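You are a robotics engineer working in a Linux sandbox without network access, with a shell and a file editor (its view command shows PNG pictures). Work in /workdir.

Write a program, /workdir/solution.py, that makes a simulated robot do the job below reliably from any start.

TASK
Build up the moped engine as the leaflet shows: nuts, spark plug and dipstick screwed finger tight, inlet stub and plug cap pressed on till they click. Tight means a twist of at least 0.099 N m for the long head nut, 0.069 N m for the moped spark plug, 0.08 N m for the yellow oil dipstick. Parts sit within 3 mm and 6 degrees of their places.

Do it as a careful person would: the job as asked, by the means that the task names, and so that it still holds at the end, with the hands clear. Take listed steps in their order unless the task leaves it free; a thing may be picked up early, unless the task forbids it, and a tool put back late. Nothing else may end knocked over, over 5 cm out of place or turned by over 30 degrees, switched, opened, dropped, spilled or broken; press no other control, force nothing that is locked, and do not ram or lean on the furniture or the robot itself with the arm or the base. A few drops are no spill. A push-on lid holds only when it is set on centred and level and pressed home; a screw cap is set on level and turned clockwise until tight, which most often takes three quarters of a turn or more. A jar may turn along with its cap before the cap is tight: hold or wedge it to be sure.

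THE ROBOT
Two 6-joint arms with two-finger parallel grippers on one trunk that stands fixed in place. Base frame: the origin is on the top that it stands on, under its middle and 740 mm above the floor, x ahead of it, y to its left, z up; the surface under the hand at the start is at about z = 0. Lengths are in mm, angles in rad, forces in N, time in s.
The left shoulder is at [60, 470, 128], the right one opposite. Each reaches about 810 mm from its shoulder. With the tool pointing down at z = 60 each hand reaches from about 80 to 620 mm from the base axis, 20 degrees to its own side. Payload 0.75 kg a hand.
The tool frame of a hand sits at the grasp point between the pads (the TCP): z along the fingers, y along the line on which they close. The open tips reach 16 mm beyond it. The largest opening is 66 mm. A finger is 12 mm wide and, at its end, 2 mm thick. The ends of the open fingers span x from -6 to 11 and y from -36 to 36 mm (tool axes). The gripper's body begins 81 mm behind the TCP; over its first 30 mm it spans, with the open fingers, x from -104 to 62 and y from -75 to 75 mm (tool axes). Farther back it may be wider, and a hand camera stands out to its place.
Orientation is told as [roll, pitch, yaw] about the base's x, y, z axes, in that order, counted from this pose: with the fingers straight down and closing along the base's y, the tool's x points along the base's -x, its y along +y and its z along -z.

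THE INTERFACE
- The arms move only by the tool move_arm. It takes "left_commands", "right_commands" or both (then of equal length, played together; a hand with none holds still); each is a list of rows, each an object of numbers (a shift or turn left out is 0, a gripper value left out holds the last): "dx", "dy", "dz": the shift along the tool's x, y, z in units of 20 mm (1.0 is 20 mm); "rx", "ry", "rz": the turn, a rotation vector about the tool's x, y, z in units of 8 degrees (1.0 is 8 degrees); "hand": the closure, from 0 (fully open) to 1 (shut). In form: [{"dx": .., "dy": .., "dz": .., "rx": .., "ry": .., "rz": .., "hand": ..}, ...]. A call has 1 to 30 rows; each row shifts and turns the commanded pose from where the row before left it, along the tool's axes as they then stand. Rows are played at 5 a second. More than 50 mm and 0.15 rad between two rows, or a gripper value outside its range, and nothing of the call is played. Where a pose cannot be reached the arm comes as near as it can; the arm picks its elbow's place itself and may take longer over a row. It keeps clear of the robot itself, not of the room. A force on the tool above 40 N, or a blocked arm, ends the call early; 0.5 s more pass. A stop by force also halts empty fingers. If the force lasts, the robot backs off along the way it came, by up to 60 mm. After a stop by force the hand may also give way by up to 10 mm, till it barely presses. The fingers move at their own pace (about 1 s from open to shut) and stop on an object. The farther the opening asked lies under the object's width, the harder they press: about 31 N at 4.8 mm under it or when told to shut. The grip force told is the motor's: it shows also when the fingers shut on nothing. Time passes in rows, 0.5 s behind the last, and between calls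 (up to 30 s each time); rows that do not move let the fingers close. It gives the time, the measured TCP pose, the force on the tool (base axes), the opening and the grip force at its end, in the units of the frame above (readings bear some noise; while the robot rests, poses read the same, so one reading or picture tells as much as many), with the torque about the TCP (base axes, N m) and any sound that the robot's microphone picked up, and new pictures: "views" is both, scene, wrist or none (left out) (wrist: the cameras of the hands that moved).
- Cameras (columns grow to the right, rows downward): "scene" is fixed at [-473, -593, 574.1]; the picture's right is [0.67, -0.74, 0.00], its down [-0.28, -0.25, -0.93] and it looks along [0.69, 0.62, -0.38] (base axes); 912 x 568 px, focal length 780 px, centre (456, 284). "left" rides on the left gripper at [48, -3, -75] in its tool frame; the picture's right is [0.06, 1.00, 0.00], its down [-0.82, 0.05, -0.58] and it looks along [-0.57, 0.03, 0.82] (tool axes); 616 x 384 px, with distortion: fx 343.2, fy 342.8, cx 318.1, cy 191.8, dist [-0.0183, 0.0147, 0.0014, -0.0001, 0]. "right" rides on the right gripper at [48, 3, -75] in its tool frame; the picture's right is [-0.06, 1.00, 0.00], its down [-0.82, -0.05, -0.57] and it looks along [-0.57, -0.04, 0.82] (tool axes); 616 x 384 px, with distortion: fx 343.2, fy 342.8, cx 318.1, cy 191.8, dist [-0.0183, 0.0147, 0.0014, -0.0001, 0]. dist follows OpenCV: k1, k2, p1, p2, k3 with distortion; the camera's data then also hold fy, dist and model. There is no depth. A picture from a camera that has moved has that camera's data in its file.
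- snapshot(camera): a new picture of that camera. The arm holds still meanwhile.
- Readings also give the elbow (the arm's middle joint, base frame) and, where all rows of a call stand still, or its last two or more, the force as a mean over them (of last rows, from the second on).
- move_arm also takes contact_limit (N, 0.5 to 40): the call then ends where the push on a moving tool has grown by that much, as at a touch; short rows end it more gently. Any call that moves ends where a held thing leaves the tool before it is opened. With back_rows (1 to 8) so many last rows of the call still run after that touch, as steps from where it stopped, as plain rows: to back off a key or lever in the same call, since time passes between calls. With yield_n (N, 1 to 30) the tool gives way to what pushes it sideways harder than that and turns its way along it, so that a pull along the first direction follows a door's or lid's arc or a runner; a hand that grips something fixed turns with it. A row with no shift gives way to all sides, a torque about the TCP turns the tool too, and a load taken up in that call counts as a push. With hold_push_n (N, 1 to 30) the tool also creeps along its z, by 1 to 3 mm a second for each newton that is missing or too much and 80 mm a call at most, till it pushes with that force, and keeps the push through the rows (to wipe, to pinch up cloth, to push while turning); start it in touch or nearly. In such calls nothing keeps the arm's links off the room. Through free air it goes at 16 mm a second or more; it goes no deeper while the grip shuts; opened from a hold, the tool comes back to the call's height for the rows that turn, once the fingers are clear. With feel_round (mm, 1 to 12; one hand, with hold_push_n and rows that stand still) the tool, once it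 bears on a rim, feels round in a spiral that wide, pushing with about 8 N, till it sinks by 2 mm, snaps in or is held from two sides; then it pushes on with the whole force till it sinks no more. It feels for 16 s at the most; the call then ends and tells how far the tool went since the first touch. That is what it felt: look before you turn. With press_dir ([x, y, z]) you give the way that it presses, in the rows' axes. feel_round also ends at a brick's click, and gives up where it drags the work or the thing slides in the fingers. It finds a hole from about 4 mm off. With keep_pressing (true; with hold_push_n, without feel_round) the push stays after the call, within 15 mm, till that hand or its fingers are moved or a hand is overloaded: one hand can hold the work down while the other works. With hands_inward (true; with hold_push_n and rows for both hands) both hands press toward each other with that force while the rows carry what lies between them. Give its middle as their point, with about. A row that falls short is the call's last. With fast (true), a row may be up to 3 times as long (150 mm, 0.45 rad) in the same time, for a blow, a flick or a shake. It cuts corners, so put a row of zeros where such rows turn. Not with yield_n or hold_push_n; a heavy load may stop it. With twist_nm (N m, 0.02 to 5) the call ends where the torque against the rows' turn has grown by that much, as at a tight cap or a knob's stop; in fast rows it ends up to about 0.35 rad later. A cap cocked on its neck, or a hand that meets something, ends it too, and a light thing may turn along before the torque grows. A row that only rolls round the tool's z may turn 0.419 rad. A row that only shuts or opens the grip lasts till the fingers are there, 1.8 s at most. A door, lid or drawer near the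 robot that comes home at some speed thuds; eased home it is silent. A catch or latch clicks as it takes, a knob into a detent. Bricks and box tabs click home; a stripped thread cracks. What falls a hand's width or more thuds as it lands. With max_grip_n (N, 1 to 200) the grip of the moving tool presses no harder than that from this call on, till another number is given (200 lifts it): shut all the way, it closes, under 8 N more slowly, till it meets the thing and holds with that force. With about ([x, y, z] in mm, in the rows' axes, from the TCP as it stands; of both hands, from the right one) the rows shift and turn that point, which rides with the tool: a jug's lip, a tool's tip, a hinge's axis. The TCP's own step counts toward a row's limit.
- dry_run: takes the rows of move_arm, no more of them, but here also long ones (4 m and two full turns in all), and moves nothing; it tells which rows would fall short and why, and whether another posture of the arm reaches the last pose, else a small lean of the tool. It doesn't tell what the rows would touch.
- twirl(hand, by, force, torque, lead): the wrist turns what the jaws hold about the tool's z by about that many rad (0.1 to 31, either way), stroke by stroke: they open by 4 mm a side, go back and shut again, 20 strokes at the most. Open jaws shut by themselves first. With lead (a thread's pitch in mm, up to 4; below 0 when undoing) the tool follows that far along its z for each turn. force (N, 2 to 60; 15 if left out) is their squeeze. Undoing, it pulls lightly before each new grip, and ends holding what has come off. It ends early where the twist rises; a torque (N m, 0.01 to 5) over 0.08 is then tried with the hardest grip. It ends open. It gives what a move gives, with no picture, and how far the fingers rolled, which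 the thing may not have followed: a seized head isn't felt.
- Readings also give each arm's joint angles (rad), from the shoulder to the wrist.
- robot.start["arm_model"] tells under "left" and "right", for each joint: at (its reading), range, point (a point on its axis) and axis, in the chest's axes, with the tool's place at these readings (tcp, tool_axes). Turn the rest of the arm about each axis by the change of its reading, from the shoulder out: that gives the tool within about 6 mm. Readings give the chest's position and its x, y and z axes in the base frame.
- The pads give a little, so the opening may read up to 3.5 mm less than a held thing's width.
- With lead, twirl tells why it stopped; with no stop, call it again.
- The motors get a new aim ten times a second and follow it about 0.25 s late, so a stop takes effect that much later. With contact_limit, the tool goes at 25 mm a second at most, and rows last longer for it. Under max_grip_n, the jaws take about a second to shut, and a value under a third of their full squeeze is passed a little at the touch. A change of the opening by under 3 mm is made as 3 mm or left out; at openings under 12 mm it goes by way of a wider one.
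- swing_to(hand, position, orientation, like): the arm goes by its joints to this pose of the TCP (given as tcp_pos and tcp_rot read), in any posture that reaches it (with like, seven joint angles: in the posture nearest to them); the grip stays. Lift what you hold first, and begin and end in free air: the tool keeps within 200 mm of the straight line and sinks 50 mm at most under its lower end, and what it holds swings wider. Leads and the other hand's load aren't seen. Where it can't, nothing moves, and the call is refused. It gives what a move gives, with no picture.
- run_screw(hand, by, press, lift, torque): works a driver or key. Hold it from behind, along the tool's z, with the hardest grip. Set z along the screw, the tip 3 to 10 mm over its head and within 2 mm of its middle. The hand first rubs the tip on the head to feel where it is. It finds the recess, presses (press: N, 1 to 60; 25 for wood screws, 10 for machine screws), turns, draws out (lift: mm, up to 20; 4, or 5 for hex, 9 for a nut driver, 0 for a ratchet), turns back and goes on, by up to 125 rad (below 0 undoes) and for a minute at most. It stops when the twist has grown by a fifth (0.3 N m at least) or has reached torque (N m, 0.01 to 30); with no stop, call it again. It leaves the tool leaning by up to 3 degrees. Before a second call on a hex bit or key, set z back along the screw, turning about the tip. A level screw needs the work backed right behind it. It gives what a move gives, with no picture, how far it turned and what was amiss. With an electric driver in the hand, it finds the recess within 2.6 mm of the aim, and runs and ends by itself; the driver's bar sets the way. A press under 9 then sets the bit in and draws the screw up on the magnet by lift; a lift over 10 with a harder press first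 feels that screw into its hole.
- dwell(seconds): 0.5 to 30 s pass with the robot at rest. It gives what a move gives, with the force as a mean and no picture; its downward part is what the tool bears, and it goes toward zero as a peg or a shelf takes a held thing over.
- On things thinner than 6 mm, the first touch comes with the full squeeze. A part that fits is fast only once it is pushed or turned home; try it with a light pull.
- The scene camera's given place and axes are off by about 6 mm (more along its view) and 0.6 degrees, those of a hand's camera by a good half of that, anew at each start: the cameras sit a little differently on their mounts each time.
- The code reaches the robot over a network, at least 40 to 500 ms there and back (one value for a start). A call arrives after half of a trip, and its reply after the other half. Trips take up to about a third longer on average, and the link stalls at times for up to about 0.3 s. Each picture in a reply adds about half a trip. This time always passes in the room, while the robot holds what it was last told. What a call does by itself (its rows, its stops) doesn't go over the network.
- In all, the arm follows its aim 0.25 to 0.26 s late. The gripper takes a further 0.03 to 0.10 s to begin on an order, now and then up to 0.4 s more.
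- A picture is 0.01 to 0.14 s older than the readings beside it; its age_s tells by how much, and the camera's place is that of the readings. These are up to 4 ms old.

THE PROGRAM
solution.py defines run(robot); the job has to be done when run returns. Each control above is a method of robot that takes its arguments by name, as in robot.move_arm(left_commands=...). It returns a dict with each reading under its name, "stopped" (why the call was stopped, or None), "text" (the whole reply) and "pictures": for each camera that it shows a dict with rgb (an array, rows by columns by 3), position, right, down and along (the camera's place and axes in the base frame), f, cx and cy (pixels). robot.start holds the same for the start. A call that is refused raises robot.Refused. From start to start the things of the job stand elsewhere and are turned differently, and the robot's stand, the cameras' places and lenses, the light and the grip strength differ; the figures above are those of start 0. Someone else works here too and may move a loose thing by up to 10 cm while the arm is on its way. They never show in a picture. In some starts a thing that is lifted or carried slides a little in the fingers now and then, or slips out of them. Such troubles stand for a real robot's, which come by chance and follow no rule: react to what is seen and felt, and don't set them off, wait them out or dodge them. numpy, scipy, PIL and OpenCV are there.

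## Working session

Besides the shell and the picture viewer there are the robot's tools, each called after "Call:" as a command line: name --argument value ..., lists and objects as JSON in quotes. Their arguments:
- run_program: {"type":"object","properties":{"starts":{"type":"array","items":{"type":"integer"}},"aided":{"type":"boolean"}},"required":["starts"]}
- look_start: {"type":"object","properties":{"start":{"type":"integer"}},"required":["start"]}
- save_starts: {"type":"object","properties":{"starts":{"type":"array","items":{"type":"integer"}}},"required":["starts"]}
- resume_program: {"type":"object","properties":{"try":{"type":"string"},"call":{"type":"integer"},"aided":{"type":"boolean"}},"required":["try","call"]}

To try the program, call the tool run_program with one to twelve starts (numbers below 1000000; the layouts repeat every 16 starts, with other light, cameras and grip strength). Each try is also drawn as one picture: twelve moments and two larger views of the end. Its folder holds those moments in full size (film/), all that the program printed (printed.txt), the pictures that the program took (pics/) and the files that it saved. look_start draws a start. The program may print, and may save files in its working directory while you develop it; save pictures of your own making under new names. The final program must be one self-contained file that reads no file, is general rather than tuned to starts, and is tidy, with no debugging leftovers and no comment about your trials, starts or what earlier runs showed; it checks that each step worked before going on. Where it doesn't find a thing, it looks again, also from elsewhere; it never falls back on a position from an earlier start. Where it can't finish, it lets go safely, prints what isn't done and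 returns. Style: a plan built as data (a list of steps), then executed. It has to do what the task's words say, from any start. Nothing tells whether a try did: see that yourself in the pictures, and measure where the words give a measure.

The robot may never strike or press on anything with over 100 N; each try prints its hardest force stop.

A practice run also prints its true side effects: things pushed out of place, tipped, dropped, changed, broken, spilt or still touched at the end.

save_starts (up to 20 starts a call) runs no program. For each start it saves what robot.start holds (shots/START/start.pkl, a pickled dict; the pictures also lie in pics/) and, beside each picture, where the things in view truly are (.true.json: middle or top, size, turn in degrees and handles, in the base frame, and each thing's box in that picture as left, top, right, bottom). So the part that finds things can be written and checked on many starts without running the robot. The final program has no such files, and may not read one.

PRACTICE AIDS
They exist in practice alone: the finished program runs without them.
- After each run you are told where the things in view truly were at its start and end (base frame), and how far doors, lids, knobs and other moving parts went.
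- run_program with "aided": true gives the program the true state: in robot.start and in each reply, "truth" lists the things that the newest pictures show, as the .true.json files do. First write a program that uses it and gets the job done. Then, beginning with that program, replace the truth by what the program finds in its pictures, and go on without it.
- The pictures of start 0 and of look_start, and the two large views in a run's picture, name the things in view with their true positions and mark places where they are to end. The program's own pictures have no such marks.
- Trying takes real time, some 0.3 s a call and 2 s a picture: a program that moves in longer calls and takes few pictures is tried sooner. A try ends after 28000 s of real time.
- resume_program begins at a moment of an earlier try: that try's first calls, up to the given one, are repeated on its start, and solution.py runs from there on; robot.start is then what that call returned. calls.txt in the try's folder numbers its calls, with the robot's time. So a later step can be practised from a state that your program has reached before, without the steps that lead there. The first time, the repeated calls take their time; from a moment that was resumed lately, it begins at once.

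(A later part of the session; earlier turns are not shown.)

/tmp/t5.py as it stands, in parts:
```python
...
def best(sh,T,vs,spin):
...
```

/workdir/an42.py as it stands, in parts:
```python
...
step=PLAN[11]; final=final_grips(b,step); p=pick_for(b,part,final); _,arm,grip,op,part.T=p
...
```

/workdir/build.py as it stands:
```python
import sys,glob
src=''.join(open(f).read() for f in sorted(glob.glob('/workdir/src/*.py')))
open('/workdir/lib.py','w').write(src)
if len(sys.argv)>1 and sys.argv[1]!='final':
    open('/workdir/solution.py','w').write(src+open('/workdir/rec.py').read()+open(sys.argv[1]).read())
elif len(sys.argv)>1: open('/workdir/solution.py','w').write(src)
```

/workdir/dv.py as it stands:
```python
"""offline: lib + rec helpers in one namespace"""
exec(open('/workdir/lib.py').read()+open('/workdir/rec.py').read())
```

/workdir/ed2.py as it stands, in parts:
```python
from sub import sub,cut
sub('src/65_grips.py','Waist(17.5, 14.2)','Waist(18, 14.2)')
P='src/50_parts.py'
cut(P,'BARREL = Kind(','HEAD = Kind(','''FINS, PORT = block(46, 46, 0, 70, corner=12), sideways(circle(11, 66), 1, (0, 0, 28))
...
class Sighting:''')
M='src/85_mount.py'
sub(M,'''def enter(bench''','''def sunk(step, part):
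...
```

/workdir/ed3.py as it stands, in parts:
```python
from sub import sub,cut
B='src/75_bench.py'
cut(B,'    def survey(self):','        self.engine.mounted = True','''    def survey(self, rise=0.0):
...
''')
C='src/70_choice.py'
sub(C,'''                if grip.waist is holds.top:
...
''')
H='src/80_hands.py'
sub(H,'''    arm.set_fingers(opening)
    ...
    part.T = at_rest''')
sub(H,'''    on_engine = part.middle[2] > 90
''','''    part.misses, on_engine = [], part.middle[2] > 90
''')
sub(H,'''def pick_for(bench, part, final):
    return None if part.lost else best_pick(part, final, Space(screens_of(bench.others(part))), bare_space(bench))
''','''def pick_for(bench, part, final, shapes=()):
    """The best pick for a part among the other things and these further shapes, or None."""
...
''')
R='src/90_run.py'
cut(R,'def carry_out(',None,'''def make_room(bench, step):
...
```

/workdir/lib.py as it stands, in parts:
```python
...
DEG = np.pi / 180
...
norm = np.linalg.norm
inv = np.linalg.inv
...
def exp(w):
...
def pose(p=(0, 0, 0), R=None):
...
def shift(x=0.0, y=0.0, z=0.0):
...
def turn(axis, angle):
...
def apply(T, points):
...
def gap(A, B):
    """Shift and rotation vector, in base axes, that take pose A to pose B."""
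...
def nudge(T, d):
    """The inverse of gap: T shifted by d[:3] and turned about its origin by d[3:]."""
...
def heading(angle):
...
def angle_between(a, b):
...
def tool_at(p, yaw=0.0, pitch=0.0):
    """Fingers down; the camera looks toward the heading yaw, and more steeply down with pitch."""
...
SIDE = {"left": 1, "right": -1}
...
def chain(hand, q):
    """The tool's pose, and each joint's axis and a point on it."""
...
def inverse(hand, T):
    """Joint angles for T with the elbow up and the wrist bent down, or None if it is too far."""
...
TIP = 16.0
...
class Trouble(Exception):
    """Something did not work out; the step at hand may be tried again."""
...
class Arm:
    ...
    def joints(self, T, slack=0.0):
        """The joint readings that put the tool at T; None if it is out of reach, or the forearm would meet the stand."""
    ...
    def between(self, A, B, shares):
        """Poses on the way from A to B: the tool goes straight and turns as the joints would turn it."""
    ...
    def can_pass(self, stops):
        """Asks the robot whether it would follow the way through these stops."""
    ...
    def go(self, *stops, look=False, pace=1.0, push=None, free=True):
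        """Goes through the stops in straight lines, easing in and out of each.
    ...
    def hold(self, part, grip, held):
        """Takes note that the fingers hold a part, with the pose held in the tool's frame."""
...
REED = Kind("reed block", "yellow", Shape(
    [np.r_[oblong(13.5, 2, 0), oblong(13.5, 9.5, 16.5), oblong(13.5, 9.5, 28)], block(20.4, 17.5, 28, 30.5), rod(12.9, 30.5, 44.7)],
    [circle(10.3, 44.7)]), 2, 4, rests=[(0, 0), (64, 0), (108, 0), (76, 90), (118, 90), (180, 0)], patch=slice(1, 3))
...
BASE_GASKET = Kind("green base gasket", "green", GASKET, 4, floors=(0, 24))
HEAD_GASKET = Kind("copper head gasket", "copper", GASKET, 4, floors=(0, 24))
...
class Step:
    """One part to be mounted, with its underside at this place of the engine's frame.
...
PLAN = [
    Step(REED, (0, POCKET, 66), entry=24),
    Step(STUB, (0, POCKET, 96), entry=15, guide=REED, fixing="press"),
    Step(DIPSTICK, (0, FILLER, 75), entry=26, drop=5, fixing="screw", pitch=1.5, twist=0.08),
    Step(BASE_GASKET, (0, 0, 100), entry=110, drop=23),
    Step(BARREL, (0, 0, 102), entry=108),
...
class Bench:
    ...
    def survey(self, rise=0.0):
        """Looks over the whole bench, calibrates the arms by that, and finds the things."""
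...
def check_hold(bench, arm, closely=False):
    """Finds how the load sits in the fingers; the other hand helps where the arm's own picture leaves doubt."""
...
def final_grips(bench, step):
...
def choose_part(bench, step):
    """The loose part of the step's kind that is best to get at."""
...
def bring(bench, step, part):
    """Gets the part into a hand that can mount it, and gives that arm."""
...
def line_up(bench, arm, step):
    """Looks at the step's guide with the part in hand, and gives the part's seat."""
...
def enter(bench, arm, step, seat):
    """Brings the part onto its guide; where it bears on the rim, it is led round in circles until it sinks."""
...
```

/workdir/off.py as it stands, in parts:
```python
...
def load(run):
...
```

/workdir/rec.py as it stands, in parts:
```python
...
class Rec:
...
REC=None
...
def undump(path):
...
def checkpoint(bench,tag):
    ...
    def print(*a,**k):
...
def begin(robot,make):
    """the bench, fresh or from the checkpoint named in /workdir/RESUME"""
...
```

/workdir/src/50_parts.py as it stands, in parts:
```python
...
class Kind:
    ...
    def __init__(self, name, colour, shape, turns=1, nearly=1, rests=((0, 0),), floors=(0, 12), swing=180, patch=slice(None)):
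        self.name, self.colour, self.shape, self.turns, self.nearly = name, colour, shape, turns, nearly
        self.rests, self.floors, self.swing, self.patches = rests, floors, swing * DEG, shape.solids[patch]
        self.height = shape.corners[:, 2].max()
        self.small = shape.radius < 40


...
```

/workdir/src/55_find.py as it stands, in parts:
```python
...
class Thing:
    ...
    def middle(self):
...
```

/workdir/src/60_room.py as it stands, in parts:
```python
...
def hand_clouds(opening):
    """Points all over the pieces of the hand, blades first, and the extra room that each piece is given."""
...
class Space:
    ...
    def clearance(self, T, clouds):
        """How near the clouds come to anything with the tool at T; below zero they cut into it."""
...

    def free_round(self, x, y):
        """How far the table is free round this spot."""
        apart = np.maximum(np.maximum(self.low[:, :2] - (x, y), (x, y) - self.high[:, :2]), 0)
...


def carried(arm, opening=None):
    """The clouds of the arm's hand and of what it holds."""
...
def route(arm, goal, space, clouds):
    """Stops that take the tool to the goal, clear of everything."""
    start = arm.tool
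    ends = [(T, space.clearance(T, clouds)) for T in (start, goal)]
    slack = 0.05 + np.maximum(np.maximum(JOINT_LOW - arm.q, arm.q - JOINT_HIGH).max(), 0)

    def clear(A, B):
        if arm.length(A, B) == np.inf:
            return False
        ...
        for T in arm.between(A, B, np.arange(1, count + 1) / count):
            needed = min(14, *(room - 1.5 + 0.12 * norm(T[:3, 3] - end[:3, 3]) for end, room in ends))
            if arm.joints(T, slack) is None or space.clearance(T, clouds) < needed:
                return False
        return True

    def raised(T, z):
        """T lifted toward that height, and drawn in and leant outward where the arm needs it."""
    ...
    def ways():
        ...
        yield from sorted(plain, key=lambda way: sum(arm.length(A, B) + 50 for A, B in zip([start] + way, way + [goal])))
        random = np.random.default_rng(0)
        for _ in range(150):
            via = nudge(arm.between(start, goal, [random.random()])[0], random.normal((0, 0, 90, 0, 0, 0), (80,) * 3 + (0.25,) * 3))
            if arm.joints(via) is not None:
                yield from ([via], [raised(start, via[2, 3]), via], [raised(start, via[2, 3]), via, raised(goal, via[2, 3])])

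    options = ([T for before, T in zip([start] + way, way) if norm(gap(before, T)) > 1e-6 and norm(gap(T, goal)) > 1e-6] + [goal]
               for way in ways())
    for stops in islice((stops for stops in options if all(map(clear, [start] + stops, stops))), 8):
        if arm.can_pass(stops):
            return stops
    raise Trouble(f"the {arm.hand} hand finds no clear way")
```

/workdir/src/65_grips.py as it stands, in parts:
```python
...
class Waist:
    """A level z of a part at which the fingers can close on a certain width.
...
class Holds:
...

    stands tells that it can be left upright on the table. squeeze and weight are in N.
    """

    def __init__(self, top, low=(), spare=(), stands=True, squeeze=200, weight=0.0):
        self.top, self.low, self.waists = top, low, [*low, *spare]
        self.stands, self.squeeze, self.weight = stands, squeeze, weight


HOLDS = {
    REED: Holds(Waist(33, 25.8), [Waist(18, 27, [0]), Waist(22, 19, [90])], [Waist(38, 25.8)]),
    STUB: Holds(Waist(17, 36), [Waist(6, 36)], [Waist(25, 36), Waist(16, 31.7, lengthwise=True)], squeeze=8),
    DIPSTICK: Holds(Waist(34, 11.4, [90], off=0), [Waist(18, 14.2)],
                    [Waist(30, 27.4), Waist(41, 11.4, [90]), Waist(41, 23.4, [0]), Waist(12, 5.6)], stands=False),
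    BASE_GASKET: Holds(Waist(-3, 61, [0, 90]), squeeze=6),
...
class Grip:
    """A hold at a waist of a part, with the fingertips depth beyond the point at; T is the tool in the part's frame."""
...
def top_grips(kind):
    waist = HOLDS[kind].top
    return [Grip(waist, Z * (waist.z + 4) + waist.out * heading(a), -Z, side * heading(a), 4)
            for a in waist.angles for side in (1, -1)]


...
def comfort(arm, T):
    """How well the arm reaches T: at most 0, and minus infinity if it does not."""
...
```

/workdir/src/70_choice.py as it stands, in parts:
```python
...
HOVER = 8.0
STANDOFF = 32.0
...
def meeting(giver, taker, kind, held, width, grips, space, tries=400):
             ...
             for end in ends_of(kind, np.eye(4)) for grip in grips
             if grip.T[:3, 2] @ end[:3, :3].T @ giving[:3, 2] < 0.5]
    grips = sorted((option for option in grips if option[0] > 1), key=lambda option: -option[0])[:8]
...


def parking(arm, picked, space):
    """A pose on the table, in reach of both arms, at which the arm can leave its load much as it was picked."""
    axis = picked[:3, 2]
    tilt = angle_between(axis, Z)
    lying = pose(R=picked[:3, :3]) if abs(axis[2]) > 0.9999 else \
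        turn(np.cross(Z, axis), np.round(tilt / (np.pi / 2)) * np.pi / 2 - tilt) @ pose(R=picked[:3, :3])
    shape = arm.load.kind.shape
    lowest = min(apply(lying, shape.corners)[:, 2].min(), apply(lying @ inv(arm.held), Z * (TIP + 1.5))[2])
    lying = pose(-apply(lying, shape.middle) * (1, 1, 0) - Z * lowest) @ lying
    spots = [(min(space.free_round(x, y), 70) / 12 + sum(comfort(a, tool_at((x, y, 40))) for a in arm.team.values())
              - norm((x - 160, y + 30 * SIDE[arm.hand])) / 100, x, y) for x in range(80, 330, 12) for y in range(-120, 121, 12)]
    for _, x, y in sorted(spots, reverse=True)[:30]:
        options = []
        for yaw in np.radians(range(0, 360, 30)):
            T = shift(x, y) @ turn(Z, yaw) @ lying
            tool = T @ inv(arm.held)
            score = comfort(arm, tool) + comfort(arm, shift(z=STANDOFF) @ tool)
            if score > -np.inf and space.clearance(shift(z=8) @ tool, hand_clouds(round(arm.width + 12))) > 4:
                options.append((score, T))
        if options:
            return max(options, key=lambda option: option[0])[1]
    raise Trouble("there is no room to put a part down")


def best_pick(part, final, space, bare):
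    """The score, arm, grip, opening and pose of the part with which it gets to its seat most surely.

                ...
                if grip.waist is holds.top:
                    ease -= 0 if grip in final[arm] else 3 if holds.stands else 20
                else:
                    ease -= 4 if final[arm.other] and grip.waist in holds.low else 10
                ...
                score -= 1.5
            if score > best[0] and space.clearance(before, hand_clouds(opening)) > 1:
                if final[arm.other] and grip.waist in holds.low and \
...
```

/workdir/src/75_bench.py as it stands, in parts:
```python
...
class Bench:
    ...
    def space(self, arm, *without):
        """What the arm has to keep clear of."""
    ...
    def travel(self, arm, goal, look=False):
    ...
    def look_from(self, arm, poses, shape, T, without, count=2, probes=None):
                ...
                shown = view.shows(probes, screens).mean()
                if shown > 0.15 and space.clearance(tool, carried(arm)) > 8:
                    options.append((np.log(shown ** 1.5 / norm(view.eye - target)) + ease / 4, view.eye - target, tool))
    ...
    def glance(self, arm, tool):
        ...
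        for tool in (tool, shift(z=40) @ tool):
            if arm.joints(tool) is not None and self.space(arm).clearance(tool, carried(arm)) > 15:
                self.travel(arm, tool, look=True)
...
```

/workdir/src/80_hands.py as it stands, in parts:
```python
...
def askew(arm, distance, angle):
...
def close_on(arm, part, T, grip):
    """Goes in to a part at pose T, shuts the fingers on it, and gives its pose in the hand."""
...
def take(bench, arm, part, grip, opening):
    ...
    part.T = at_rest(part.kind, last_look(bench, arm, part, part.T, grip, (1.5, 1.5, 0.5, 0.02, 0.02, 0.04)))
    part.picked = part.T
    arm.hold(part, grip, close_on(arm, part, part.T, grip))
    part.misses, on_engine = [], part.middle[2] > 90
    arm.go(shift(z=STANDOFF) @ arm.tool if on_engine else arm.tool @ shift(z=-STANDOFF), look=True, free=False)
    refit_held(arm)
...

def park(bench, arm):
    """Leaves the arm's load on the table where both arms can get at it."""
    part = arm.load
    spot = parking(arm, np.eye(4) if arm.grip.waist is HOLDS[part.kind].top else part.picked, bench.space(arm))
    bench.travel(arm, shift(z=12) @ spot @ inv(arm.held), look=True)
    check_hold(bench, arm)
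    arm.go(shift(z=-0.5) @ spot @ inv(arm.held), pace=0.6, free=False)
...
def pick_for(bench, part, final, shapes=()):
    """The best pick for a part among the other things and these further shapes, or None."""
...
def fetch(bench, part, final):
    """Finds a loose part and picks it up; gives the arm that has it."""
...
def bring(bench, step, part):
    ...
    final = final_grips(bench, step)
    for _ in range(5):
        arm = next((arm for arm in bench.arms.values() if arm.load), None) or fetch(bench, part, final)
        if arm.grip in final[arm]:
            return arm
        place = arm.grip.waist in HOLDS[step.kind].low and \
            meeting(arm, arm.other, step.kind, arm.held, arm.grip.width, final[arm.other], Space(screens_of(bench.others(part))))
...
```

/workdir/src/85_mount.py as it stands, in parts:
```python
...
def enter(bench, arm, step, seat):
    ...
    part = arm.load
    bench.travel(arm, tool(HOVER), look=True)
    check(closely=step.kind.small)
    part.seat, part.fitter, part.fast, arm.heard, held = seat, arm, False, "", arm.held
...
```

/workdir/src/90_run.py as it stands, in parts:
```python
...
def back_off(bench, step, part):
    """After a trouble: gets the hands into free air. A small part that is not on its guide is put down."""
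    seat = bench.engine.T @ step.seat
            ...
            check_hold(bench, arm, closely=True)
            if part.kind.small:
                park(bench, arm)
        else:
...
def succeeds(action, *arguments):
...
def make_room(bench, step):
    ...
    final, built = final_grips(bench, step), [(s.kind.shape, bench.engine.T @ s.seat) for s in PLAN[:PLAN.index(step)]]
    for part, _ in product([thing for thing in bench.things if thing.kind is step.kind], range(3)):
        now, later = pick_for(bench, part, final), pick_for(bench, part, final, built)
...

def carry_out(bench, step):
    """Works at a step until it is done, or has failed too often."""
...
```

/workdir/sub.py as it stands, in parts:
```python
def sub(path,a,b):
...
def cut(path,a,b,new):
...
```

View /tmp/m.png

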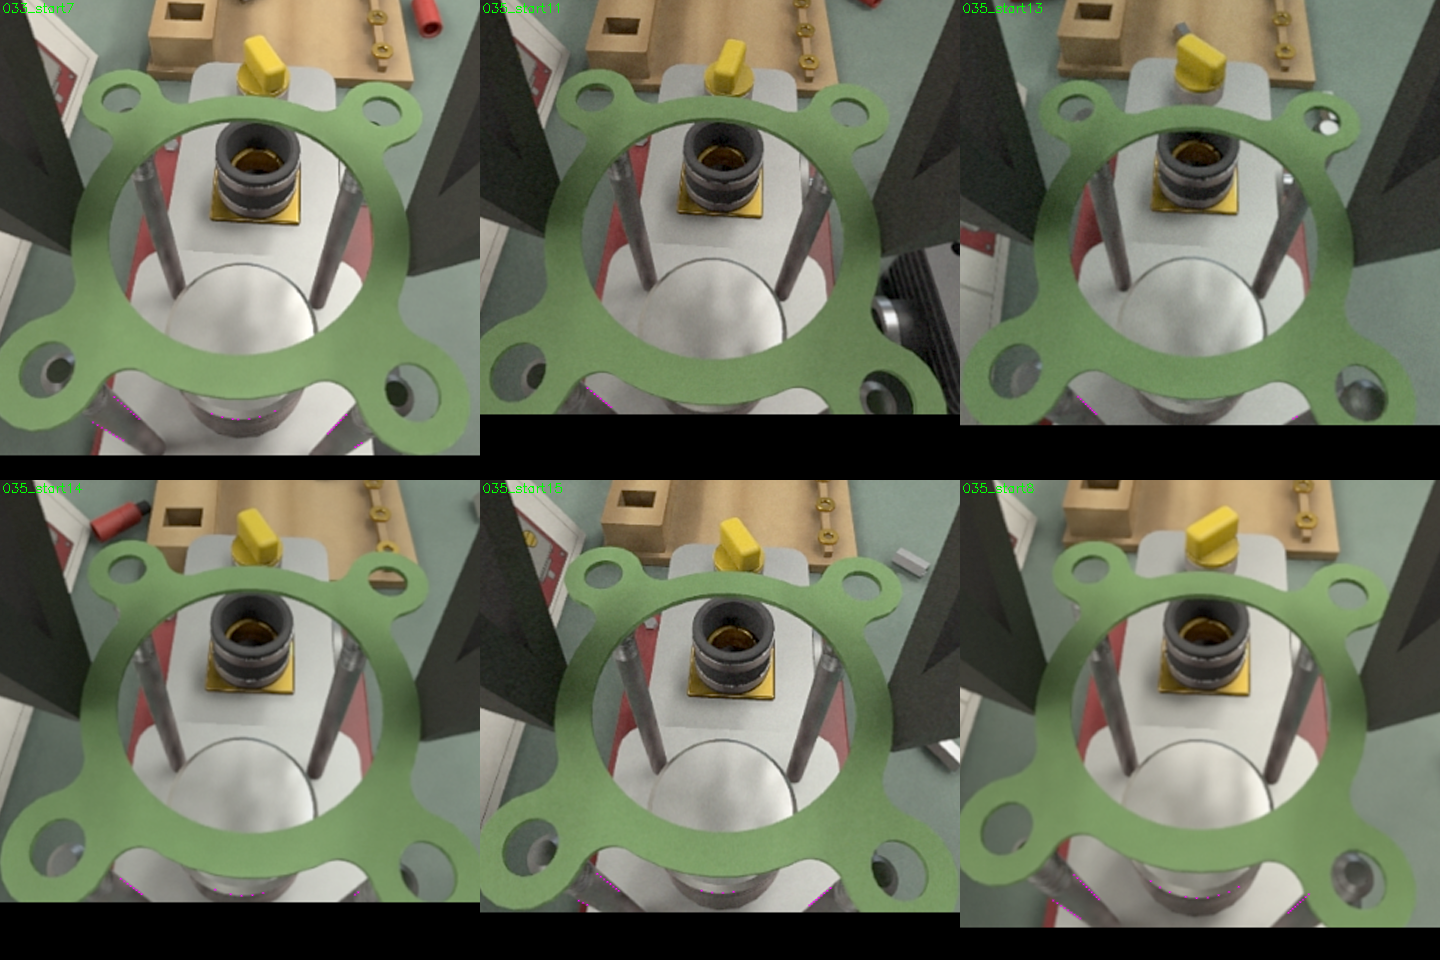

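```bash
cd /workdir && cp -r src src_bak_ctx10 && cat > ed1.py <<'E'
from sub import *
sub('src/50_parts.py',"self.small = shape.radius < 40","self.small = bool(shape.radius < 40)")
# leaning top grips
sub('src/65_grips.py',"""    stands tells that it can be left upright on the table. squeeze and weight are in N.
    \"\"\"

    def __init__(self, top, low=(), spare=(), stands=True, squeeze=200, weight=0.0):
        self.top, self.low, self.waists = top, low, [*low, *spare]
        self.stands, self.squeeze, self.weight = stands, squeeze, weight
""","""    stands tells that it can be left upright on the table, and leans by how many degrees the hand may lean to
    mount it. squeeze and weight are in N.
    \"\"\"

    def __init__(self, top, low=(), spare=(), stands=True, leans=(0,), squeeze=200, weight=0.0):
        self.top, self.low, self.waists = top, low, [*low, *spare]
        self.stands, self.leans, self.squeeze, self.weight = stands, np.radians(leans), squeeze, weight
""")
sub('src/65_grips.py',"[Waist(38, 25.8)]),","[Waist(39, 25.8)], leans=(0, 20, -20, 32, -32, 44, -44)),")
sub('src/65_grips.py',"""    return [Grip(waist, Z * (waist.z + 4) + waist.out * heading(a), -Z, side * heading(a), 4)
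            for a in waist.angles for side in (1, -1)]""","""    return [Grip(waist, Z * (waist.z + 4 + 3 * abs(lean)) + waist.out * heading(a), exp(heading(a) * lean) @ -Z, side * heading(a), 4)
            for lean in HOLDS[kind].leans for a in waist.angles for side in (1, -1)]""")
sub('src/70_choice.py',"""                    ease -= 0 if grip in final[arm] else 3 if holds.stands else 20
""","""                    ease -= (grip.T[2, 2] > -0.99) + (0 if grip in final[arm] else 3 if holds.stands else 20)
""")
sub('src/70_choice.py',"""             if grip.T[:3, 2] @ end[:3, :3].T @ giving[:3, 2] < 0.5]""","""             if grip.T[2, 2] < -0.99 and grip.T[:3, 2] @ end[:3, :3].T @ giving[:3, 2] < 0.5]""")
sub('src/70_choice.py',"""            if score > best[0] and space.clearance(before, hand_clouds(opening)) > 1:""",
"""            if score > best[0] and space.clearance(before, hand_clouds(opening)) > 1 and space.leeway(arm, T @ grip.T, []) > 2:""")
cut('src/70_choice.py','def parking(','def best_pick(','''def parking(arm, picked, space):
    """A pose on the table, in reach of both arms, at which the arm can leave its load much as it was picked."""
    shape, axis = arm.load.kind.shape, picked[:3, 2]
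    tilt = angle_between(axis, Z)
    squared = turn(np.cross(Z, axis), np.round(tilt / (np.pi / 2)) * np.pi / 2 - tilt) if abs(axis[2]) < 0.9999 else np.eye(4)
    spots = [(min(space.free_round(x, y), 70) / 12 + sum(comfort(a, tool_at((x, y, 40))) for a in arm.team.values())
              - norm((x - 160, y + 30 * SIDE[arm.hand])) / 100, x, y) for x in range(80, 330, 12) for y in range(-120, 121, 12)]
    for lying, (_, x, y) in product((squared @ picked, picked), sorted(spots, reverse=True)[:30]):
        lowest = min(apply(lying, shape.corners)[:, 2].min(), apply(lying @ inv(arm.held), Z * (TIP + 1.5))[2])
        lying, options = pose(-apply(lying, shape.middle) * (1, 1, 0) - Z * lowest) @ lying, []
        for yaw in np.radians(range(0, 360, 30)):
            T = shift(x, y) @ turn(Z, yaw) @ lying
            tool = T @ inv(arm.held)
            score = comfort(arm, tool) + comfort(arm, shift(z=STANDOFF) @ tool)
            if score > -np.inf and space.leeway(arm, shift(z=8) @ tool, hand_clouds(round(arm.width + 12))) > 4:
                options.append((score, T))
        if options:
            return max(options, key=lambda option: option[0])[1]
    raise Trouble("there is no room to put a part down")


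''')
# forearm
sub('src/60_room.py',"""    def free_round(self, x, y):""","""    def leeway(self, arm, T, clouds):
        \"\"\"The clearance of the clouds and of the arm's forearm.\"\"\"
        q = inverse(arm.hand, inv(arm.base) @ T)
        if q is None:
            return -np.inf
        _, _, elbow, _, wrist, _ = apply(inv(T) @ arm.base, chain(arm.hand, q)[2])
        return self.clearance(T, clouds + [(np.linspace(elbow, wrist, 31), 26)])

    def free_round(self, x, y):""")
sub('src/60_room.py',"ends = [(T, space.clearance(T, clouds)) for T in (start, goal)]","ends = [(T, space.leeway(arm, T, clouds)) for T in (start, goal)]")
sub('src/60_room.py',"""    def clear(A, B):
        if""","""    def clear(A, B, margin):
        if""")
sub('src/60_room.py',"""            needed = min(14, *(room - 1.5 + 0.12 * norm(T[:3, 3] - end[:3, 3]) for end, room in ends))
            if arm.joints(T, slack) is None or space.clearance(T, clouds) < needed:""","""            needed = min(margin, *(room - 1.5 + 0.12 * norm(T[:3, 3] - end[:3, 3]) for end, room in ends))
            if arm.joints(T, slack) is None or space.leeway(arm, T, clouds) < needed:""")
cut('src/60_room.py',"        random = np.random.default_rng(0)\n","    raise Trouble(f\"the {arm.hand} hand finds no clear way\")",'''        random = np.random.default_rng(0)
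        for _ in range(100):
            out, via, into = (nudge(T, random.normal((0, 0, size, 0, 0, 0), (size,) * 3 + (size / 320,) * 3))
                              for T, size in ((start, 45), (arm.between(start, goal, [random.random()])[0], 85), (goal, 45)))
            up, down = raised(start, via[2, 3]), raised(goal, via[2, 3])
            for way in ([via], [out], [into], [up, via], [out, into], [up, via, down], [out, arm.home, into]):
                if all(arm.joints(T) is not None for T in way):
                    yield way

    for margin in (14, 8):
        options = ([T for before, T in zip([start] + way, way) if min(norm(gap(before, T)), norm(gap(T, goal))) > 1e-6] + [goal]
                   for way in ways())
        for stops in islice((stops for stops in options if all(clear(A, B, margin) for A, B in zip([start] + stops, stops))), 5):
            if arm.can_pass(stops):
                return stops
''')
sub('src/75_bench.py',"if shown > 0.15 and space.clearance(tool, carried(arm)) > 8:","if shown > 0.15 and space.leeway(arm, tool, carried(arm)) > 8:")
sub('src/75_bench.py',"self.space(arm).clearance(tool, carried(arm)) > 15:","self.space(arm).leeway(arm, tool, carried(arm)) > 15:")
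# park / take
sub('src/80_hands.py',"""    part.picked = part.T
    arm.hold(part, grip, close_on(arm, part, part.T, grip))
    part.misses, on_engine = [], part.middle[2] > 90
""","""    on_engine = part.middle[2] > 90
    if part.kind.small or not on_engine:
        part.picked = part.T
    arm.hold(part, grip, close_on(arm, part, part.T, grip))
    part.misses = []
""")
sub('src/80_hands.py',"""    \"\"\"Leaves the arm's load on the table where both arms can get at it.\"\"\"
    part = arm.load
    spot = parking(arm, np.eye(4) if arm.grip.waist is HOLDS[part.kind].top else part.picked, bench.space(arm))
    bench.travel(arm, shift(z=12) @ spot @ inv(arm.held), look=True)
""","""    \"\"\"Leaves a small load on the table where both arms can get at it, and a large one where it was taken.\"\"\"
    part, spot = arm.load, arm.load.picked
    if part.kind.small:
        upright = arm.grip.waist is HOLDS[part.kind].top and HOLDS[part.kind].stands
        spot = parking(arm, np.eye(4) if upright else part.picked, bench.space(arm))
    come_down(bench, arm, shift(z=12) @ spot @ inv(arm.held))
""")
sub('src/80_hands.py',"""def park(bench, arm):""","""def come_down(bench, arm, goal):
    \"\"\"Takes the load to a pose close over something, from above, and has a picture taken there.\"\"\"
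    above = [T for T in (shift(z=z) @ goal for z in (16, 8)) if comfort(arm, T) > -2][:1]
    arm.go(*route(arm, (above or [goal])[0], bench.space(arm), carried(arm)), *[goal] * len(above), look=True)


def park(bench, arm):""")
sub('src/65_grips.py',"[Waist(39, 25.8)], leans=(0, 20, -20, 32, -32, 44, -44)),","[Waist(39, 25.8)],\n                stands=False, leans=(0, 20, -20, 32, -32, 44, -44)),")
sub('src/85_mount.py',"    bench.travel(arm, tool(HOVER), look=True)\n","    come_down(bench, arm, tool(HOVER))\n")
sub('src/90_run.py',"            if part.kind.small:\n                park(bench, arm)","            if part.kind.small or askew(arm, 3.5, 3.5 * DEG):\n                park(bench, arm)")
sub('src/90_run.py',"A small part that is not on its guide is put down.","A part that is not on its guide is put down, if it is small or askew.")
cut('src/90_run.py',"    for part, _ in product([thing","def carry_out(",'''    for part in [thing for thing in bench.things if thing.kind is step.kind]:
        for _ in range(3):
            now, later = pick_for(bench, part, final), pick_for(bench, part, final, built)
            if not now or later and later[0] > now[0] - 1.4:
                break
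            if not succeeds(lambda: park(bench, fetch(bench, part, final))):
                succeeds(back_off, bench, step, part)


''')
sub('src/80_hands.py',"""    for _ in range(5):
        arm = next((arm for arm in bench.arms.values() if arm.load), None) or fetch(bench, part, final)
        if arm.grip in final[arm]:
            return arm
        place = arm.grip.waist in HOLDS[step.kind].low and \\""","""    for _ in range(5):
        arm = next((arm for arm in bench.arms.values() if arm.load), None) or fetch(bench, part, final)
        if arm.load is part and arm.grip in final[arm]:
            return arm
        place = arm.load is part and arm.grip.waist in HOLDS[step.kind].low and \\""")
E
python3 ed1.py && grep -n "class Thing" -A14 src/55_find.py && python3 build.py && OMP_NUM_THREADS=1 python3 an42.py | head -6
```

```text
13:class Thing:
14-    """A thing at pose T.
15-
16-    A part has a seat from when an arm, its fitter, lowers it there. It is guided once it has got onto its guide,
17-    fast once it is pressed home or tight, and mounted once it is also seen to sit on its seat. misses holds the
18-    arm and the tool's pose of each try to pick it up that failed.
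19-    """
20-
21-    def __init__(self, kind, T):
22-        self.kind, self.T, self.picked, self.misses = kind, T, T, []
23-        self.seat = self.fitter = None
24-        self.guided = self.fast = self.mounted = self.lost = False
25-
26-    @property
27-    def middle(self):
start room 12.094179040968129 [-0.8   0.8   0.95 -0.08  1.8   2.92] [-0.8   0.8   0.95 -0.08  1.8   2.92]
goal [110.4  -86.98  29.63] [-1.36  0.62  1.42 -0.42  0.84  1.04] 11.060493860760158 [158.38 -10.68 207.95]
home 3
goal 3
(0, 0, 30) True 12.081482611672698
(0, 0, 60) True 16.068786182377266
```

```bash
cd /workdir && grep -n "rests" src/55_find.py && cat > an45.py <<'E'
from dv import *
def show(r):
    if r is None: return 'none'
    sc,arm,grip,opening,T=r; return f'{sc:.1f}{arm.hand[0]}z{grip.waist.z}d{grip.depth}l{angle_between(grip.T[:3,2],-Z)/DEG:.0f}a{angle_between(-(T@grip.T)[:3,2],Z)/DEG:.0f}'
for run in ('035_start9','035_start12'):
    b=undump(f'runs/{run}/ck/30.pkl'); part=next(t for t in b.things if t.kind is REED)
    t=time.time(); final=final_grips(b,PLAN[0]); print({a.hand:len(g) for a,g in final.items()},time.time()-t)
    print(run,show(pick_for(b,part,final)))
b.things=[t for t in b.things if t is part or not t.kind.small]
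for tilt,spin in [(64,0),(108,0),(76,90),(118,90),(180,0)]:
    for xy in ((130,40),(420,-300)):
        out=[]
        for yaw in range(0,360,45):
            T=turn(Z,yaw*DEG)@turn(X,tilt*DEG)@turn(Z,spin*DEG); T=pose(-apply(T,REED.shape.middle))@T
            part.T=shift(*xy,-apply(T,REED.shape.corners)[:,2].min())@T
            out.append(show(pick_for(b,part,final)))
        print(tilt,spin,xy,' '.join(out),flush=True)
E
OMP_NUM_THREADS=1 python3 an45.py
```

```text
99:    for tilt, spin in kind.rests:
{'left': 108, 'right': 56} 0.2055346965789795
035_start9 -1.5lz33d4l44a29
{'left': 108, 'right': 54} 0.17990756034851074
035_start12 -2.7rz33d4l44a21
64 0 (130, 40) -1.5rz33d4l44a20 -1.5rz33d4l44a20 -1.7rz33d4l44a20 -2.2lz33d4l32a32 -2.9lz33d4l44a23 -3.0lz33d4l32a32 -2.1rz33d4l44a23 -1.4rz33d4l44a20
64 0 (420, -300) -3.0rz33d4l44a31 -1.4rz33d4l44a20 -1.3rz33d4l44a20 -1.3rz33d4l44a20 -1.4rz33d4l44a20 -2.0rz33d4l44a23 -4.9rz18d9l100a36 -5.0rz18d9l100a36
108 0 (130, 40) -4.0rz18d9l108a0 -4.1rz18d9l108a0 -4.2rz18d9l108a0 -4.0rz18d9l108a0 -4.0rz18d9l108a0 -4.1rz18d9l108a0 -4.2rz18d9l108a0 -4.0rz18d9l108a0
108 0 (420, -300) -5.5rz18d7l144a36 -12.0rz39d7l84a24 -5.3rz18d9l108a0 -4.0rz18d9l108a0 -7.1rz18d5.5l96a12 -5.4rz18d7l144a36 -4.0rz18d9l108a0 -4.0rz18d9l108a0
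76 90 (130, 40) -4.6lz33d4l44a34 -2.3lz33d4l44a32 -4.8lz33d4l44a41 -2.2lz33d4l44a32 -4.3lz33d4l44a34 -2.9lz33d4l44a32 -5.8lz33d4l44a41 -3.4lz33d4l44a34
76 90 (420, -300) -8.3rz22d3l112a36 -3.2rz33d4l44a34 -2.1rz33d4l44a34 -2.7rz33d4l44a34 -2.3rz33d4l44a34 -2.5rz33d4l44a34 -10.0rz22d3l112a36 -11.2rz22d3l112a36
118 90 (130, 40) -6.8rz22d3l106a12 -7.0rz22d3l106a12 -7.0rz22d3l118a0 -6.8rz22d3l118a0 -6.8rz22d3l118a0 -6.8rz22d3l118a0 -7.0rz22d3l118a0 -6.9rz22d3l106a12
118 90 (420, -300) -7.3rz22d3l142a24 -7.9rz22d4l154a36 -6.8rz22d3l118a0 -6.8rz22d3l118a0 -7.4rz22d3l106a12 -7.2rz22d4l154a36 -7.1rz22d3l142a24 -6.9rz22d3l106a12
180 0 (130, 40) -4.0rz18d9l180a0 -4.0rz22d5.5l180a0 -4.0rz22d5.5l180a0 -4.0rz18d9l180a0 -4.0rz18d9l180a0 -4.0rz22d5.5l180a0 -4.0rz22d5.5l180a0 -4.0rz18d9l180a0
180 0 (420, -300) -4.0rz22d5.5l180a0 -4.0rz22d5.5l180a0 -4.0rz18d9l180a0 -4.0rz18d9l180a0 -4.0rz22d5.5l180a0 -4.0rz22d5.5l180a0 -4.0rz18d9l180a0 -4.0rz18d9l180a0
```

```bash
cd /workdir && cat > exp/gasket.py <<'E'

def run(robot):
    b,resumed=begin(robot,Bench)
    N=int(os.getcwd().split('start')[-1])
    try:
        b.survey(); checkpoint(b,'survey')
        for kind in (BASE_GASKET,HEAD_GASKET):
            HOLDS[kind].squeeze=F=[12,18,200][N%3]
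            step=Step(kind,(0,0,100),entry=110,drop=23); part=choose_part(b,step); print('\n',kind.name,F,end=': ')
            for _ in range(2):
                arm=bring(b,step,part); print('w',arm.width,REC.last['left_gripper_force'],end=' ')
                for k in range(3):
                    seat=line_up(b,arm,step); held=arm.held
                    try: enter(b,arm,step,seat); r='ok'
                    except Trouble as e: r='NO'
                    print(r,round(angle_between(held[:3,2],arm.held[:3,2])/DEG),end=', ')
                    arm.go(shift(z=22)@arm.tool,free=False,look=True); part.seat=None; part.guided=False
                    check_hold(b,arm)
                    if askew(arm,3.5,3.5*DEG): break
                park(b,arm); print('|',end=' ')
    except Trouble as e: print('GAVE UP',e)
    except Exception: traceback.print_exc(file=sys.stdout); return
    for arm in b.arms.values(): succeeds(stand_down,b,arm)
E
python3 build.py exp/gasket.py
```

```text
(no output)
```

Call:
run_program --starts '[8,13,14,15,6,7]'

```text
start 8: the program ran to its end; ended at 704 s after 271 calls; force stops 0; side effects: none; picture: runs/036_start8/film.png
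truly, at the start (base frame, mm): green base gasket middle [232.0, 424.0, 25.0], turned -71.0 degrees; cylinder barrel middle [209.0, 246.0, 35.0], turned 122.0 degrees; copper head gasket middle [336.0, 459.0, 25.0], turned -71.0 degrees; cylinder head middle [367.0, 277.0, 18.0], turned -96.0 degrees; thick head washer middle [225.0, -152.0, 22.0], turned -90.0 degrees; thick head washer middle [225.0, -192.0, 22.0], turned -90.0 degrees; thick head washer middle [225.0, -232.0, 22.0], turned -90.0 degrees; thick head washer middle [225.0, -272.0, 22.0], turned -90.0 degrees; reed valve block middle [387.0, 41.0, 23.0], turned -62.0 degrees; long head nut middle [405.0, -15.0, 7.0], turned -118.0 degrees; long head nut middle [263.0, -234.0, 19.0], turned -100.0 degrees; long head nut middle [44.0, -222.0, 7.0], turned 144.0 degrees; long head nut middle [456.0, -385.0, 7.0], turned 36.0 degrees; black inlet stub middle [170.0, -207.0, 16.0], turned 175.0 degrees; yellow oil dipstick middle [393.0, -65.0, 14.0], turned -172.0 degrees; moped spark plug middle [381.0, -240.0, 64.0], turned -90.0 degrees
truly, at the end (base frame, mm): green base gasket middle [231.0, 424.0, 25.0], turned -91.0 degrees; cylinder barrel middle [209.0, 246.0, 35.0], turned 122.0 degrees; copper head gasket middle [388.0, 140.0, 7.0], turned -49.0 degrees; cylinder head middle [367.0, 277.0, 18.0], turned -96.0 degrees; thick head washer middle [225.0, -152.0, 22.0], turned -90.0 degrees; thick head washer middle [225.0, -192.0, 22.0], turned -90.0 degrees; thick head washer middle [225.0, -232.0, 22.0], turned -90.0 degrees; thick head washer middle [225.0, -272.0, 22.0], turned -90.0 degrees; reed valve block middle [387.0, 41.0, 23.0], turned -62.0 degrees; long head nut middle [405.0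, -15.0, 7.0], turned -118.0 degrees; long head nut middle [263.0, -234.0, 19.0], turned -100.0 degrees; long head nut middle [44.0, -222.0, 7.0], turned 144.0 degrees; long head nut middle [456.0, -385.0, 7.0], turned 36.0 degrees; black inlet stub middle [170.0, -207.0, 16.0], turned 175.0 degrees; yellow oil dipstick middle [393.0, -65.0, 14.0], turned -172.0 degrees; moped spark plug middle [381.0, -240.0, 64.0], turned -90.0 degrees

 green base gasket 200: w 60.8 33.1 ok 0, ok 1, ok 0, | w 60.8 33.6 ok 2, ok 0, NO 16, | 
 copper head gasket 200: w 60.8 33.2 ok 1, ok 0, | w 60.8 32.8 ok 3, ok 1, GAVE UP the copper head gasket slipped out of the fingers

start 13: the program ran to its end; ended at 907 s after 328 calls; force stops 0; side effects: none; picture: runs/036_start13/film.png
truly, at the start (base frame, mm): green base gasket middle [220.0, 435.0, 25.0], turned -90.0 degrees; cylinder barrel middle [110.0, 302.0, 35.0], turned -118.0 degrees; copper head gasket middle [330.0, 436.0, 25.0], turned -90.0 degrees; cylinder head middle [258.0, 276.0, 18.0], turned 20.0 degrees; thick head washer middle [225.0, -152.0, 22.0], turned -90.0 degrees; thick head washer middle [225.0, -192.0, 22.0], turned -90.0 degrees; thick head washer middle [225.0, -232.0, 22.0], turned -90.0 degrees; thick head washer middle [225.0, -272.0, 22.0], turned -90.0 degrees; reed valve block middle [135.0, -54.0, 23.0], turned -178.0 degrees; long head nut middle [112.0, 133.0, 7.0], turned -11.0 degrees; long head nut middle [191.0, -105.0, 7.0], turned 4.0 degrees; long head nut middle [306.0, -164.0, 19.0], turned 19.0 degrees; long head nut middle [59.0, -97.0, 7.0], turned 129.0 degrees; black inlet stub middle [315.0, -102.0, 16.0], turned 131.0 degrees; yellow oil dipstick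 middle [212.0, -329.0, 26.0], turned 133.0 degrees; moped spark plug middle [381.0, -240.0, 64.0], turned -90.0 degrees
truly, at the end (base frame, mm): green base gasket middle [217.0, 434.0, 25.0], turned -112.0 degrees; cylinder barrel middle [110.0, 302.0, 35.0], turned -118.0 degrees; copper head gasket middle [245.0, 281.0, 37.0], turned -112.0 degrees; cylinder head middle [258.0, 276.0, 18.0], turned 20.0 degrees; thick head washer middle [225.0, -152.0, 22.0], turned -90.0 degrees; thick head washer middle [225.0, -192.0, 22.0], turned -90.0 degrees; thick head washer middle [225.0, -232.0, 22.0], turned -90.0 degrees; thick head washer middle [225.0, -272.0, 22.0], turned -90.0 degrees; reed valve block middle [135.0, -54.0, 23.0], turned -178.0 degrees; long head nut middle [112.0, 133.0, 7.0], turned -11.0 degrees; long head nut middle [191.0, -105.0, 7.0], turned 4.0 degrees; long head nut middle [306.0, -164.0, 19.0], turned 19.0 degrees; long head nut middle [59.0, -97.0, 7.0], turned 129.0 degrees; black inlet stub middle [315.0, -102.0, 16.0], turned 131.0 degrees; yellow oil dipstick middle [212.0, -329.0, 26.0], turned 133.0 degrees; moped spark plug middle [381.0, -240.0, 64.0], turned -90.0 degrees

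 green base gasket 18: w 61.1 15.7 NO 1, NO 1, NO 1, | w 61.1 16.2 NO 0, NO 1, ok 0, | 
 copper head gasket 18: w 61.1 15.7 ok 1, | w 61.1 16.0 GAVE UP the copper head gasket slipped out of the fingers

start 14: the program ran to its end; ended at 549 s after 222 calls; force stops 0; side effects: none; picture: runs/036_start14/film.png
truly, at the start (base frame, mm): green base gasket middle [257.0, 549.0, 25.0], turned -95.0 degrees; cylinder barrel middle [96.0, 252.0, 35.0], turned -79.0 degrees; copper head gasket middle [367.0, 540.0, 25.0], turned -95.0 degrees; cylinder head middle [261.0, 375.0, 18.0], turned -2.0 degrees; thick head washer middle [196.0, -26.0, 22.0], turned -88.0 degrees; thick head washer middle [198.0, -65.0, 22.0], turned -88.0 degrees; thick head washer middle [199.0, -105.0, 22.0], turned -88.0 degrees; thick head washer middle [201.0, -145.0, 22.0], turned -88.0 degrees; reed valve block middle [299.0, -241.0, 23.0], turned 93.0 degrees; long head nut middle [232.0, -127.0, 19.0], turned 92.0 degrees; long head nut middle [143.0, 88.0, 7.0], turned -26.0 degrees; long head nut middle [355.0, 130.0, 15.0], turned 54.0 degrees; long head nut middle [110.0, -280.0, 7.0], turned -41.0 degrees; black inlet stub middle [292.0, -67.0, 28.0], turned -52.0 degrees; yellow oil dipstick middle [360.0, 26.0, 22.0], turned -12.0 degrees; moped spark plug middle [356.0, -108.0, 64.0], turned -88.0 degrees
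truly, at the end (base frame, mm): green base gasket middle [260.0, 549.0, 25.0], turned -73.0 degrees; cylinder barrel middle [96.0, 252.0, 35.0], turned -79.0 degrees; copper head gasket middle [370.0, 540.0, 25.0], turned -95.0 degrees; cylinder head middle [261.0, 375.0, 18.0], turned -2.0 degrees; thick head washer middle [196.0, -26.0, 22.0], turned -88.0 degrees; thick head washer middle [198.0, -65.0, 22.0], turned -88.0 degrees; thick head washer middle [199.0, -105.0, 22.0], turned -88.0 degrees; thick head washer middle [201.0, -145.0, 22.0], turned -88.0 degrees; reed valve block middle [299.0, -241.0, 23.0], turned 93.0 degrees; long head nut middle [232.0, -127.0, 19.0], turned 92.0 degrees; long head nut middle [110.0, -280.0, 7.0], turned -41.0 degrees; black inlet stub middle [292.0, -67.0, 28.0], turned -52.0 degrees; moped spark plug middle [356.0, -108.0, 64.0], turned -88.0 degrees; red plug cap middle [411.0, -63.0, 9.0], turned -47.0 degrees; jet needle middle [375.0, -333.0, 44.0], turned -90.0 degrees; float chamber lid middle [237.0, -392.0, 32.0], turned -90.0 degrees

 green base gasket 200: w 60.8 27.1 ok 0, ok 0, NO 0, | w 60.8 27.2 ok 0, ok 0, ok 0, | 
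 copper head gasket 200: w 60.8 26.6 ok 3, | w 60.8 27.2 ok 1, |

start 15: the program ran to its end; ended at 221 s after 64 calls; force stops 0; side effects: none; picture: runs/036_start15/film.png
truly, at the start (base frame, mm): green base gasket middle [294.0, 490.0, 25.0], turned -104.0 degrees; cylinder barrel middle [212.0, 313.0, 35.0], turned 114.0 degrees; copper head gasket middle [401.0, 463.0, 25.0], turned -104.0 degrees; cylinder head middle [363.0, 325.0, 18.0], turned -93.0 degrees; thick head washer middle [225.0, -102.0, 22.0], turned -90.0 degrees; thick head washer middle [225.0, -142.0, 22.0], turned -90.0 degrees; thick head washer middle [225.0, -182.0, 22.0], turned -90.0 degrees; reed valve block middle [448.0, -265.0, 23.0], turned 170.0 degrees; long head nut middle [122.0, -29.0, 7.0], turned 168.0 degrees; long head nut middle [156.0, -91.0, 7.0], turned 47.0 degrees; long head nut middle [160.0, 70.0, 7.0], turned -144.0 degrees; long head nut middle [158.0, -372.0, 7.0], turned -102.0 degrees; black inlet stub middle [274.0, -249.0, 28.0], turned -73.0 degrees; yellow oil dipstick middle [358.0, -26.0, 22.0], turned -93.0 degrees; moped spark plug middle [381.0, -190.0, 64.0], turned -90.0 degrees; red plug cap middle [168.0, -266.0, 10.0], turned 170.0 degrees
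truly, at the end (base frame, mm): green base gasket middle [296.0, 490.0, 25.0], turned -104.0 degrees; cylinder barrel middle [212.0, 313.0, 35.0], turned 114.0 degrees; copper head gasket middle [401.0, 463.0, 25.0], turned -104.0 degrees; cylinder head middle [363.0, 325.0, 18.0], turned -93.0 degrees; thick head washer middle [225.0, -102.0, 22.0], turned -90.0 degrees; thick head washer middle [225.0, -142.0, 22.0], turned -90.0 degrees; thick head washer middle [225.0, -182.0, 22.0], turned -90.0 degrees; reed valve block middle [448.0, -265.0, 23.0], turned 170.0 degrees; long head nut middle [122.0, -29.0, 7.0], turned 168.0 degrees; long head nut middle [156.0, -91.0, 7.0], turned 47.0 degrees; long head nut middle [160.0, 70.0, 7.0], turned -144.0 degrees; long head nut middle [158.0, -372.0, 7.0], turned -102.0 degrees; black inlet stub middle [274.0, -249.0, 28.0], turned -73.0 degrees; moped spark plug middle [381.0, -190.0, 64.0], turned -90.0 degrees; red plug cap middle [168.0, -266.0, 10.0], turned 170.0 degrees; jet needle middle [375.0, -383.0, 44.0], turned -90.0 degrees

 green base gasket 12: w 61.5 9.9 ok 0, GAVE UP the green base gasket cannot be brought to its seat

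start 6: the program ran to its end; ended at 231 s after 69 calls; force stops 0; side effects: none; picture: runs/036_start6/film.png
truly, at the start (base frame, mm): green base gasket middle [262.0, 397.0, 25.0], turned -86.0 degrees; cylinder barrel middle [69.0, 216.0, 35.0], turned -73.0 degrees; copper head gasket middle [371.0, 404.0, 25.0], turned -86.0 degrees; cylinder head middle [321.0, 259.0, 18.0], turned -104.0 degrees; thick head washer middle [222.0, -161.0, 22.0], turned -90.0 degrees; thick head washer middle [222.0, -201.0, 22.0], turned -90.0 degrees; thick head washer middle [222.0, -241.0, 22.0], turned -90.0 degrees; thick head washer middle [222.0, -281.0, 22.0], turned -90.0 degrees; reed valve block middle [136.0, -132.0, 23.0], turned -122.0 degrees; long head nut middle [265.0, -110.0, 7.0], turned -141.0 degrees; long head nut middle [316.0, -93.0, 7.0], turned -50.0 degrees; long head nut middle [480.0, -177.0, 7.0], turned -157.0 degrees; long head nut middle [465.0, -229.0, 7.0], turned -92.0 degrees; black inlet stub middle [358.0, -94.0, 16.0], turned -101.0 degrees; yellow oil dipstick middle [334.0, -348.0, 26.0], turned -91.0 degrees; moped spark plug middle [378.0, -249.0, 64.0], turned -90.0 degrees
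truly, at the end (base frame, mm): green base gasket middle [261.0, 397.0, 25.0], turned -86.0 degrees; cylinder barrel middle [69.0, 216.0, 35.0], turned -73.0 degrees; copper head gasket middle [371.0, 404.0, 25.0], turned -86.0 degrees; cylinder head middle [321.0, 259.0, 18.0], turned -104.0 degrees; thick head washer middle [222.0, -161.0, 22.0], turned -90.0 degrees; thick head washer middle [222.0, -201.0, 22.0], turned -90.0 degrees; thick head washer middle [222.0, -241.0, 22.0], turned -90.0 degrees; thick head washer middle [222.0, -281.0, 22.0], turned -90.0 degrees; reed valve block middle [136.0, -132.0, 23.0], turned -122.0 degrees; long head nut middle [265.0, -110.0, 7.0], turned -141.0 degrees; long head nut middle [316.0, -93.0, 7.0], turned -50.0 degrees; long head nut middle [465.0, -229.0, 7.0], turned -92.0 degrees; black inlet stub middle [358.0, -94.0, 16.0], turned -101.0 degrees; yellow oil dipstick middle [334.0, -348.0, 26.0], turned -91.0 degrees; moped spark plug middle [378.0, -249.0, 64.0], turned -90.0 degrees; red plug cap middle [266.0, -324.0, 22.0], turned -99.0 degrees

 green base gasket 12: w 61.4 11.6 ok 1, ok 2, GAVE UP the green base gasket cannot be brought to its seat

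start 7: the program ran to its end; ended at 524 s after 195 calls; force stops 0; side effects: none; picture: runs/036_start7/film.png
truly, at the start (base frame, mm): green base gasket middle [208.0, 564.0, 25.0], turned -105.0 degrees; cylinder barrel middle [347.0, 392.0, 35.0], turned -7.0 degrees; copper head gasket middle [314.0, 536.0, 25.0], turned -105.0 degrees; cylinder head middle [169.0, 280.0, 18.0], turned 74.0 degrees; thick head washer middle [205.0, -61.0, 22.0], turned -89.0 degrees; thick head washer middle [206.0, -101.0, 22.0], turned -89.0 degrees; thick head washer middle [207.0, -141.0, 22.0], turned -89.0 degrees; thick head washer middle [207.0, -181.0, 22.0], turned -89.0 degrees; reed valve block middle [391.0, 144.0, 23.0], turned -51.0 degrees; long head nut middle [129.0, 61.0, 7.0], turned 43.0 degrees; long head nut middle [313.0, -171.0, 19.0], turned 20.0 degrees; long head nut middle [312.0, -132.0, 19.0], turned 114.0 degrees; long head nut middle [25.0, 122.0, 7.0], turned -130.0 degrees; black inlet stub middle [139.0, -247.0, 16.0], turned 110.0 degrees; yellow oil dipstick middle [421.0, -258.0, 14.0], turned 150.0 degrees; moped spark plug middle [363.0, -145.0, 64.0], turned -89.0 degrees
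truly, at the end (base frame, mm): green base gasket middle [208.0, 563.0, 25.0], turned -105.0 degrees; cylinder barrel middle [347.0, 392.0, 35.0], turned -7.0 degrees; copper head gasket middle [316.0, 534.0, 25.0], turned -105.0 degrees; cylinder head middle [169.0, 280.0, 18.0], turned 74.0 degrees; thick head washer middle [205.0, -61.0, 22.0], turned -89.0 degrees; thick head washer middle [206.0, -101.0, 22.0], turned -89.0 degrees; thick head washer middle [207.0, -141.0, 22.0], turned -89.0 degrees; thick head washer middle [207.0, -181.0, 22.0], turned -89.0 degrees; long head nut middle [129.0, 61.0, 7.0], turned 43.0 degrees; long head nut middle [313.0, -171.0, 19.0], turned 20.0 degrees; long head nut middle [312.0, -132.0, 19.0], turned 114.0 degrees; long head nut middle [25.0, 122.0, 7.0], turned -130.0 degrees; black inlet stub middle [139.0, -247.0, 16.0], turned 110.0 degrees; yellow oil dipstick middle [421.0, -258.0, 14.0], turned 150.0 degrees; moped spark plug middle [363.0, -145.0, 64.0], turned -89.0 degrees; red plug cap middle [159.0, -129.0, 9.0], turned -176.0 degrees

 green base gasket 18: w 61.0 15.7 ok 0, ok 3, | w 61.0 16.0 ok 0, ok 1, ok 0, | 
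 copper head gasket 18: w 61.0 15.9 ok 3, | w 61.2 15.3 ok 0, ok 0, ok 0, |
```

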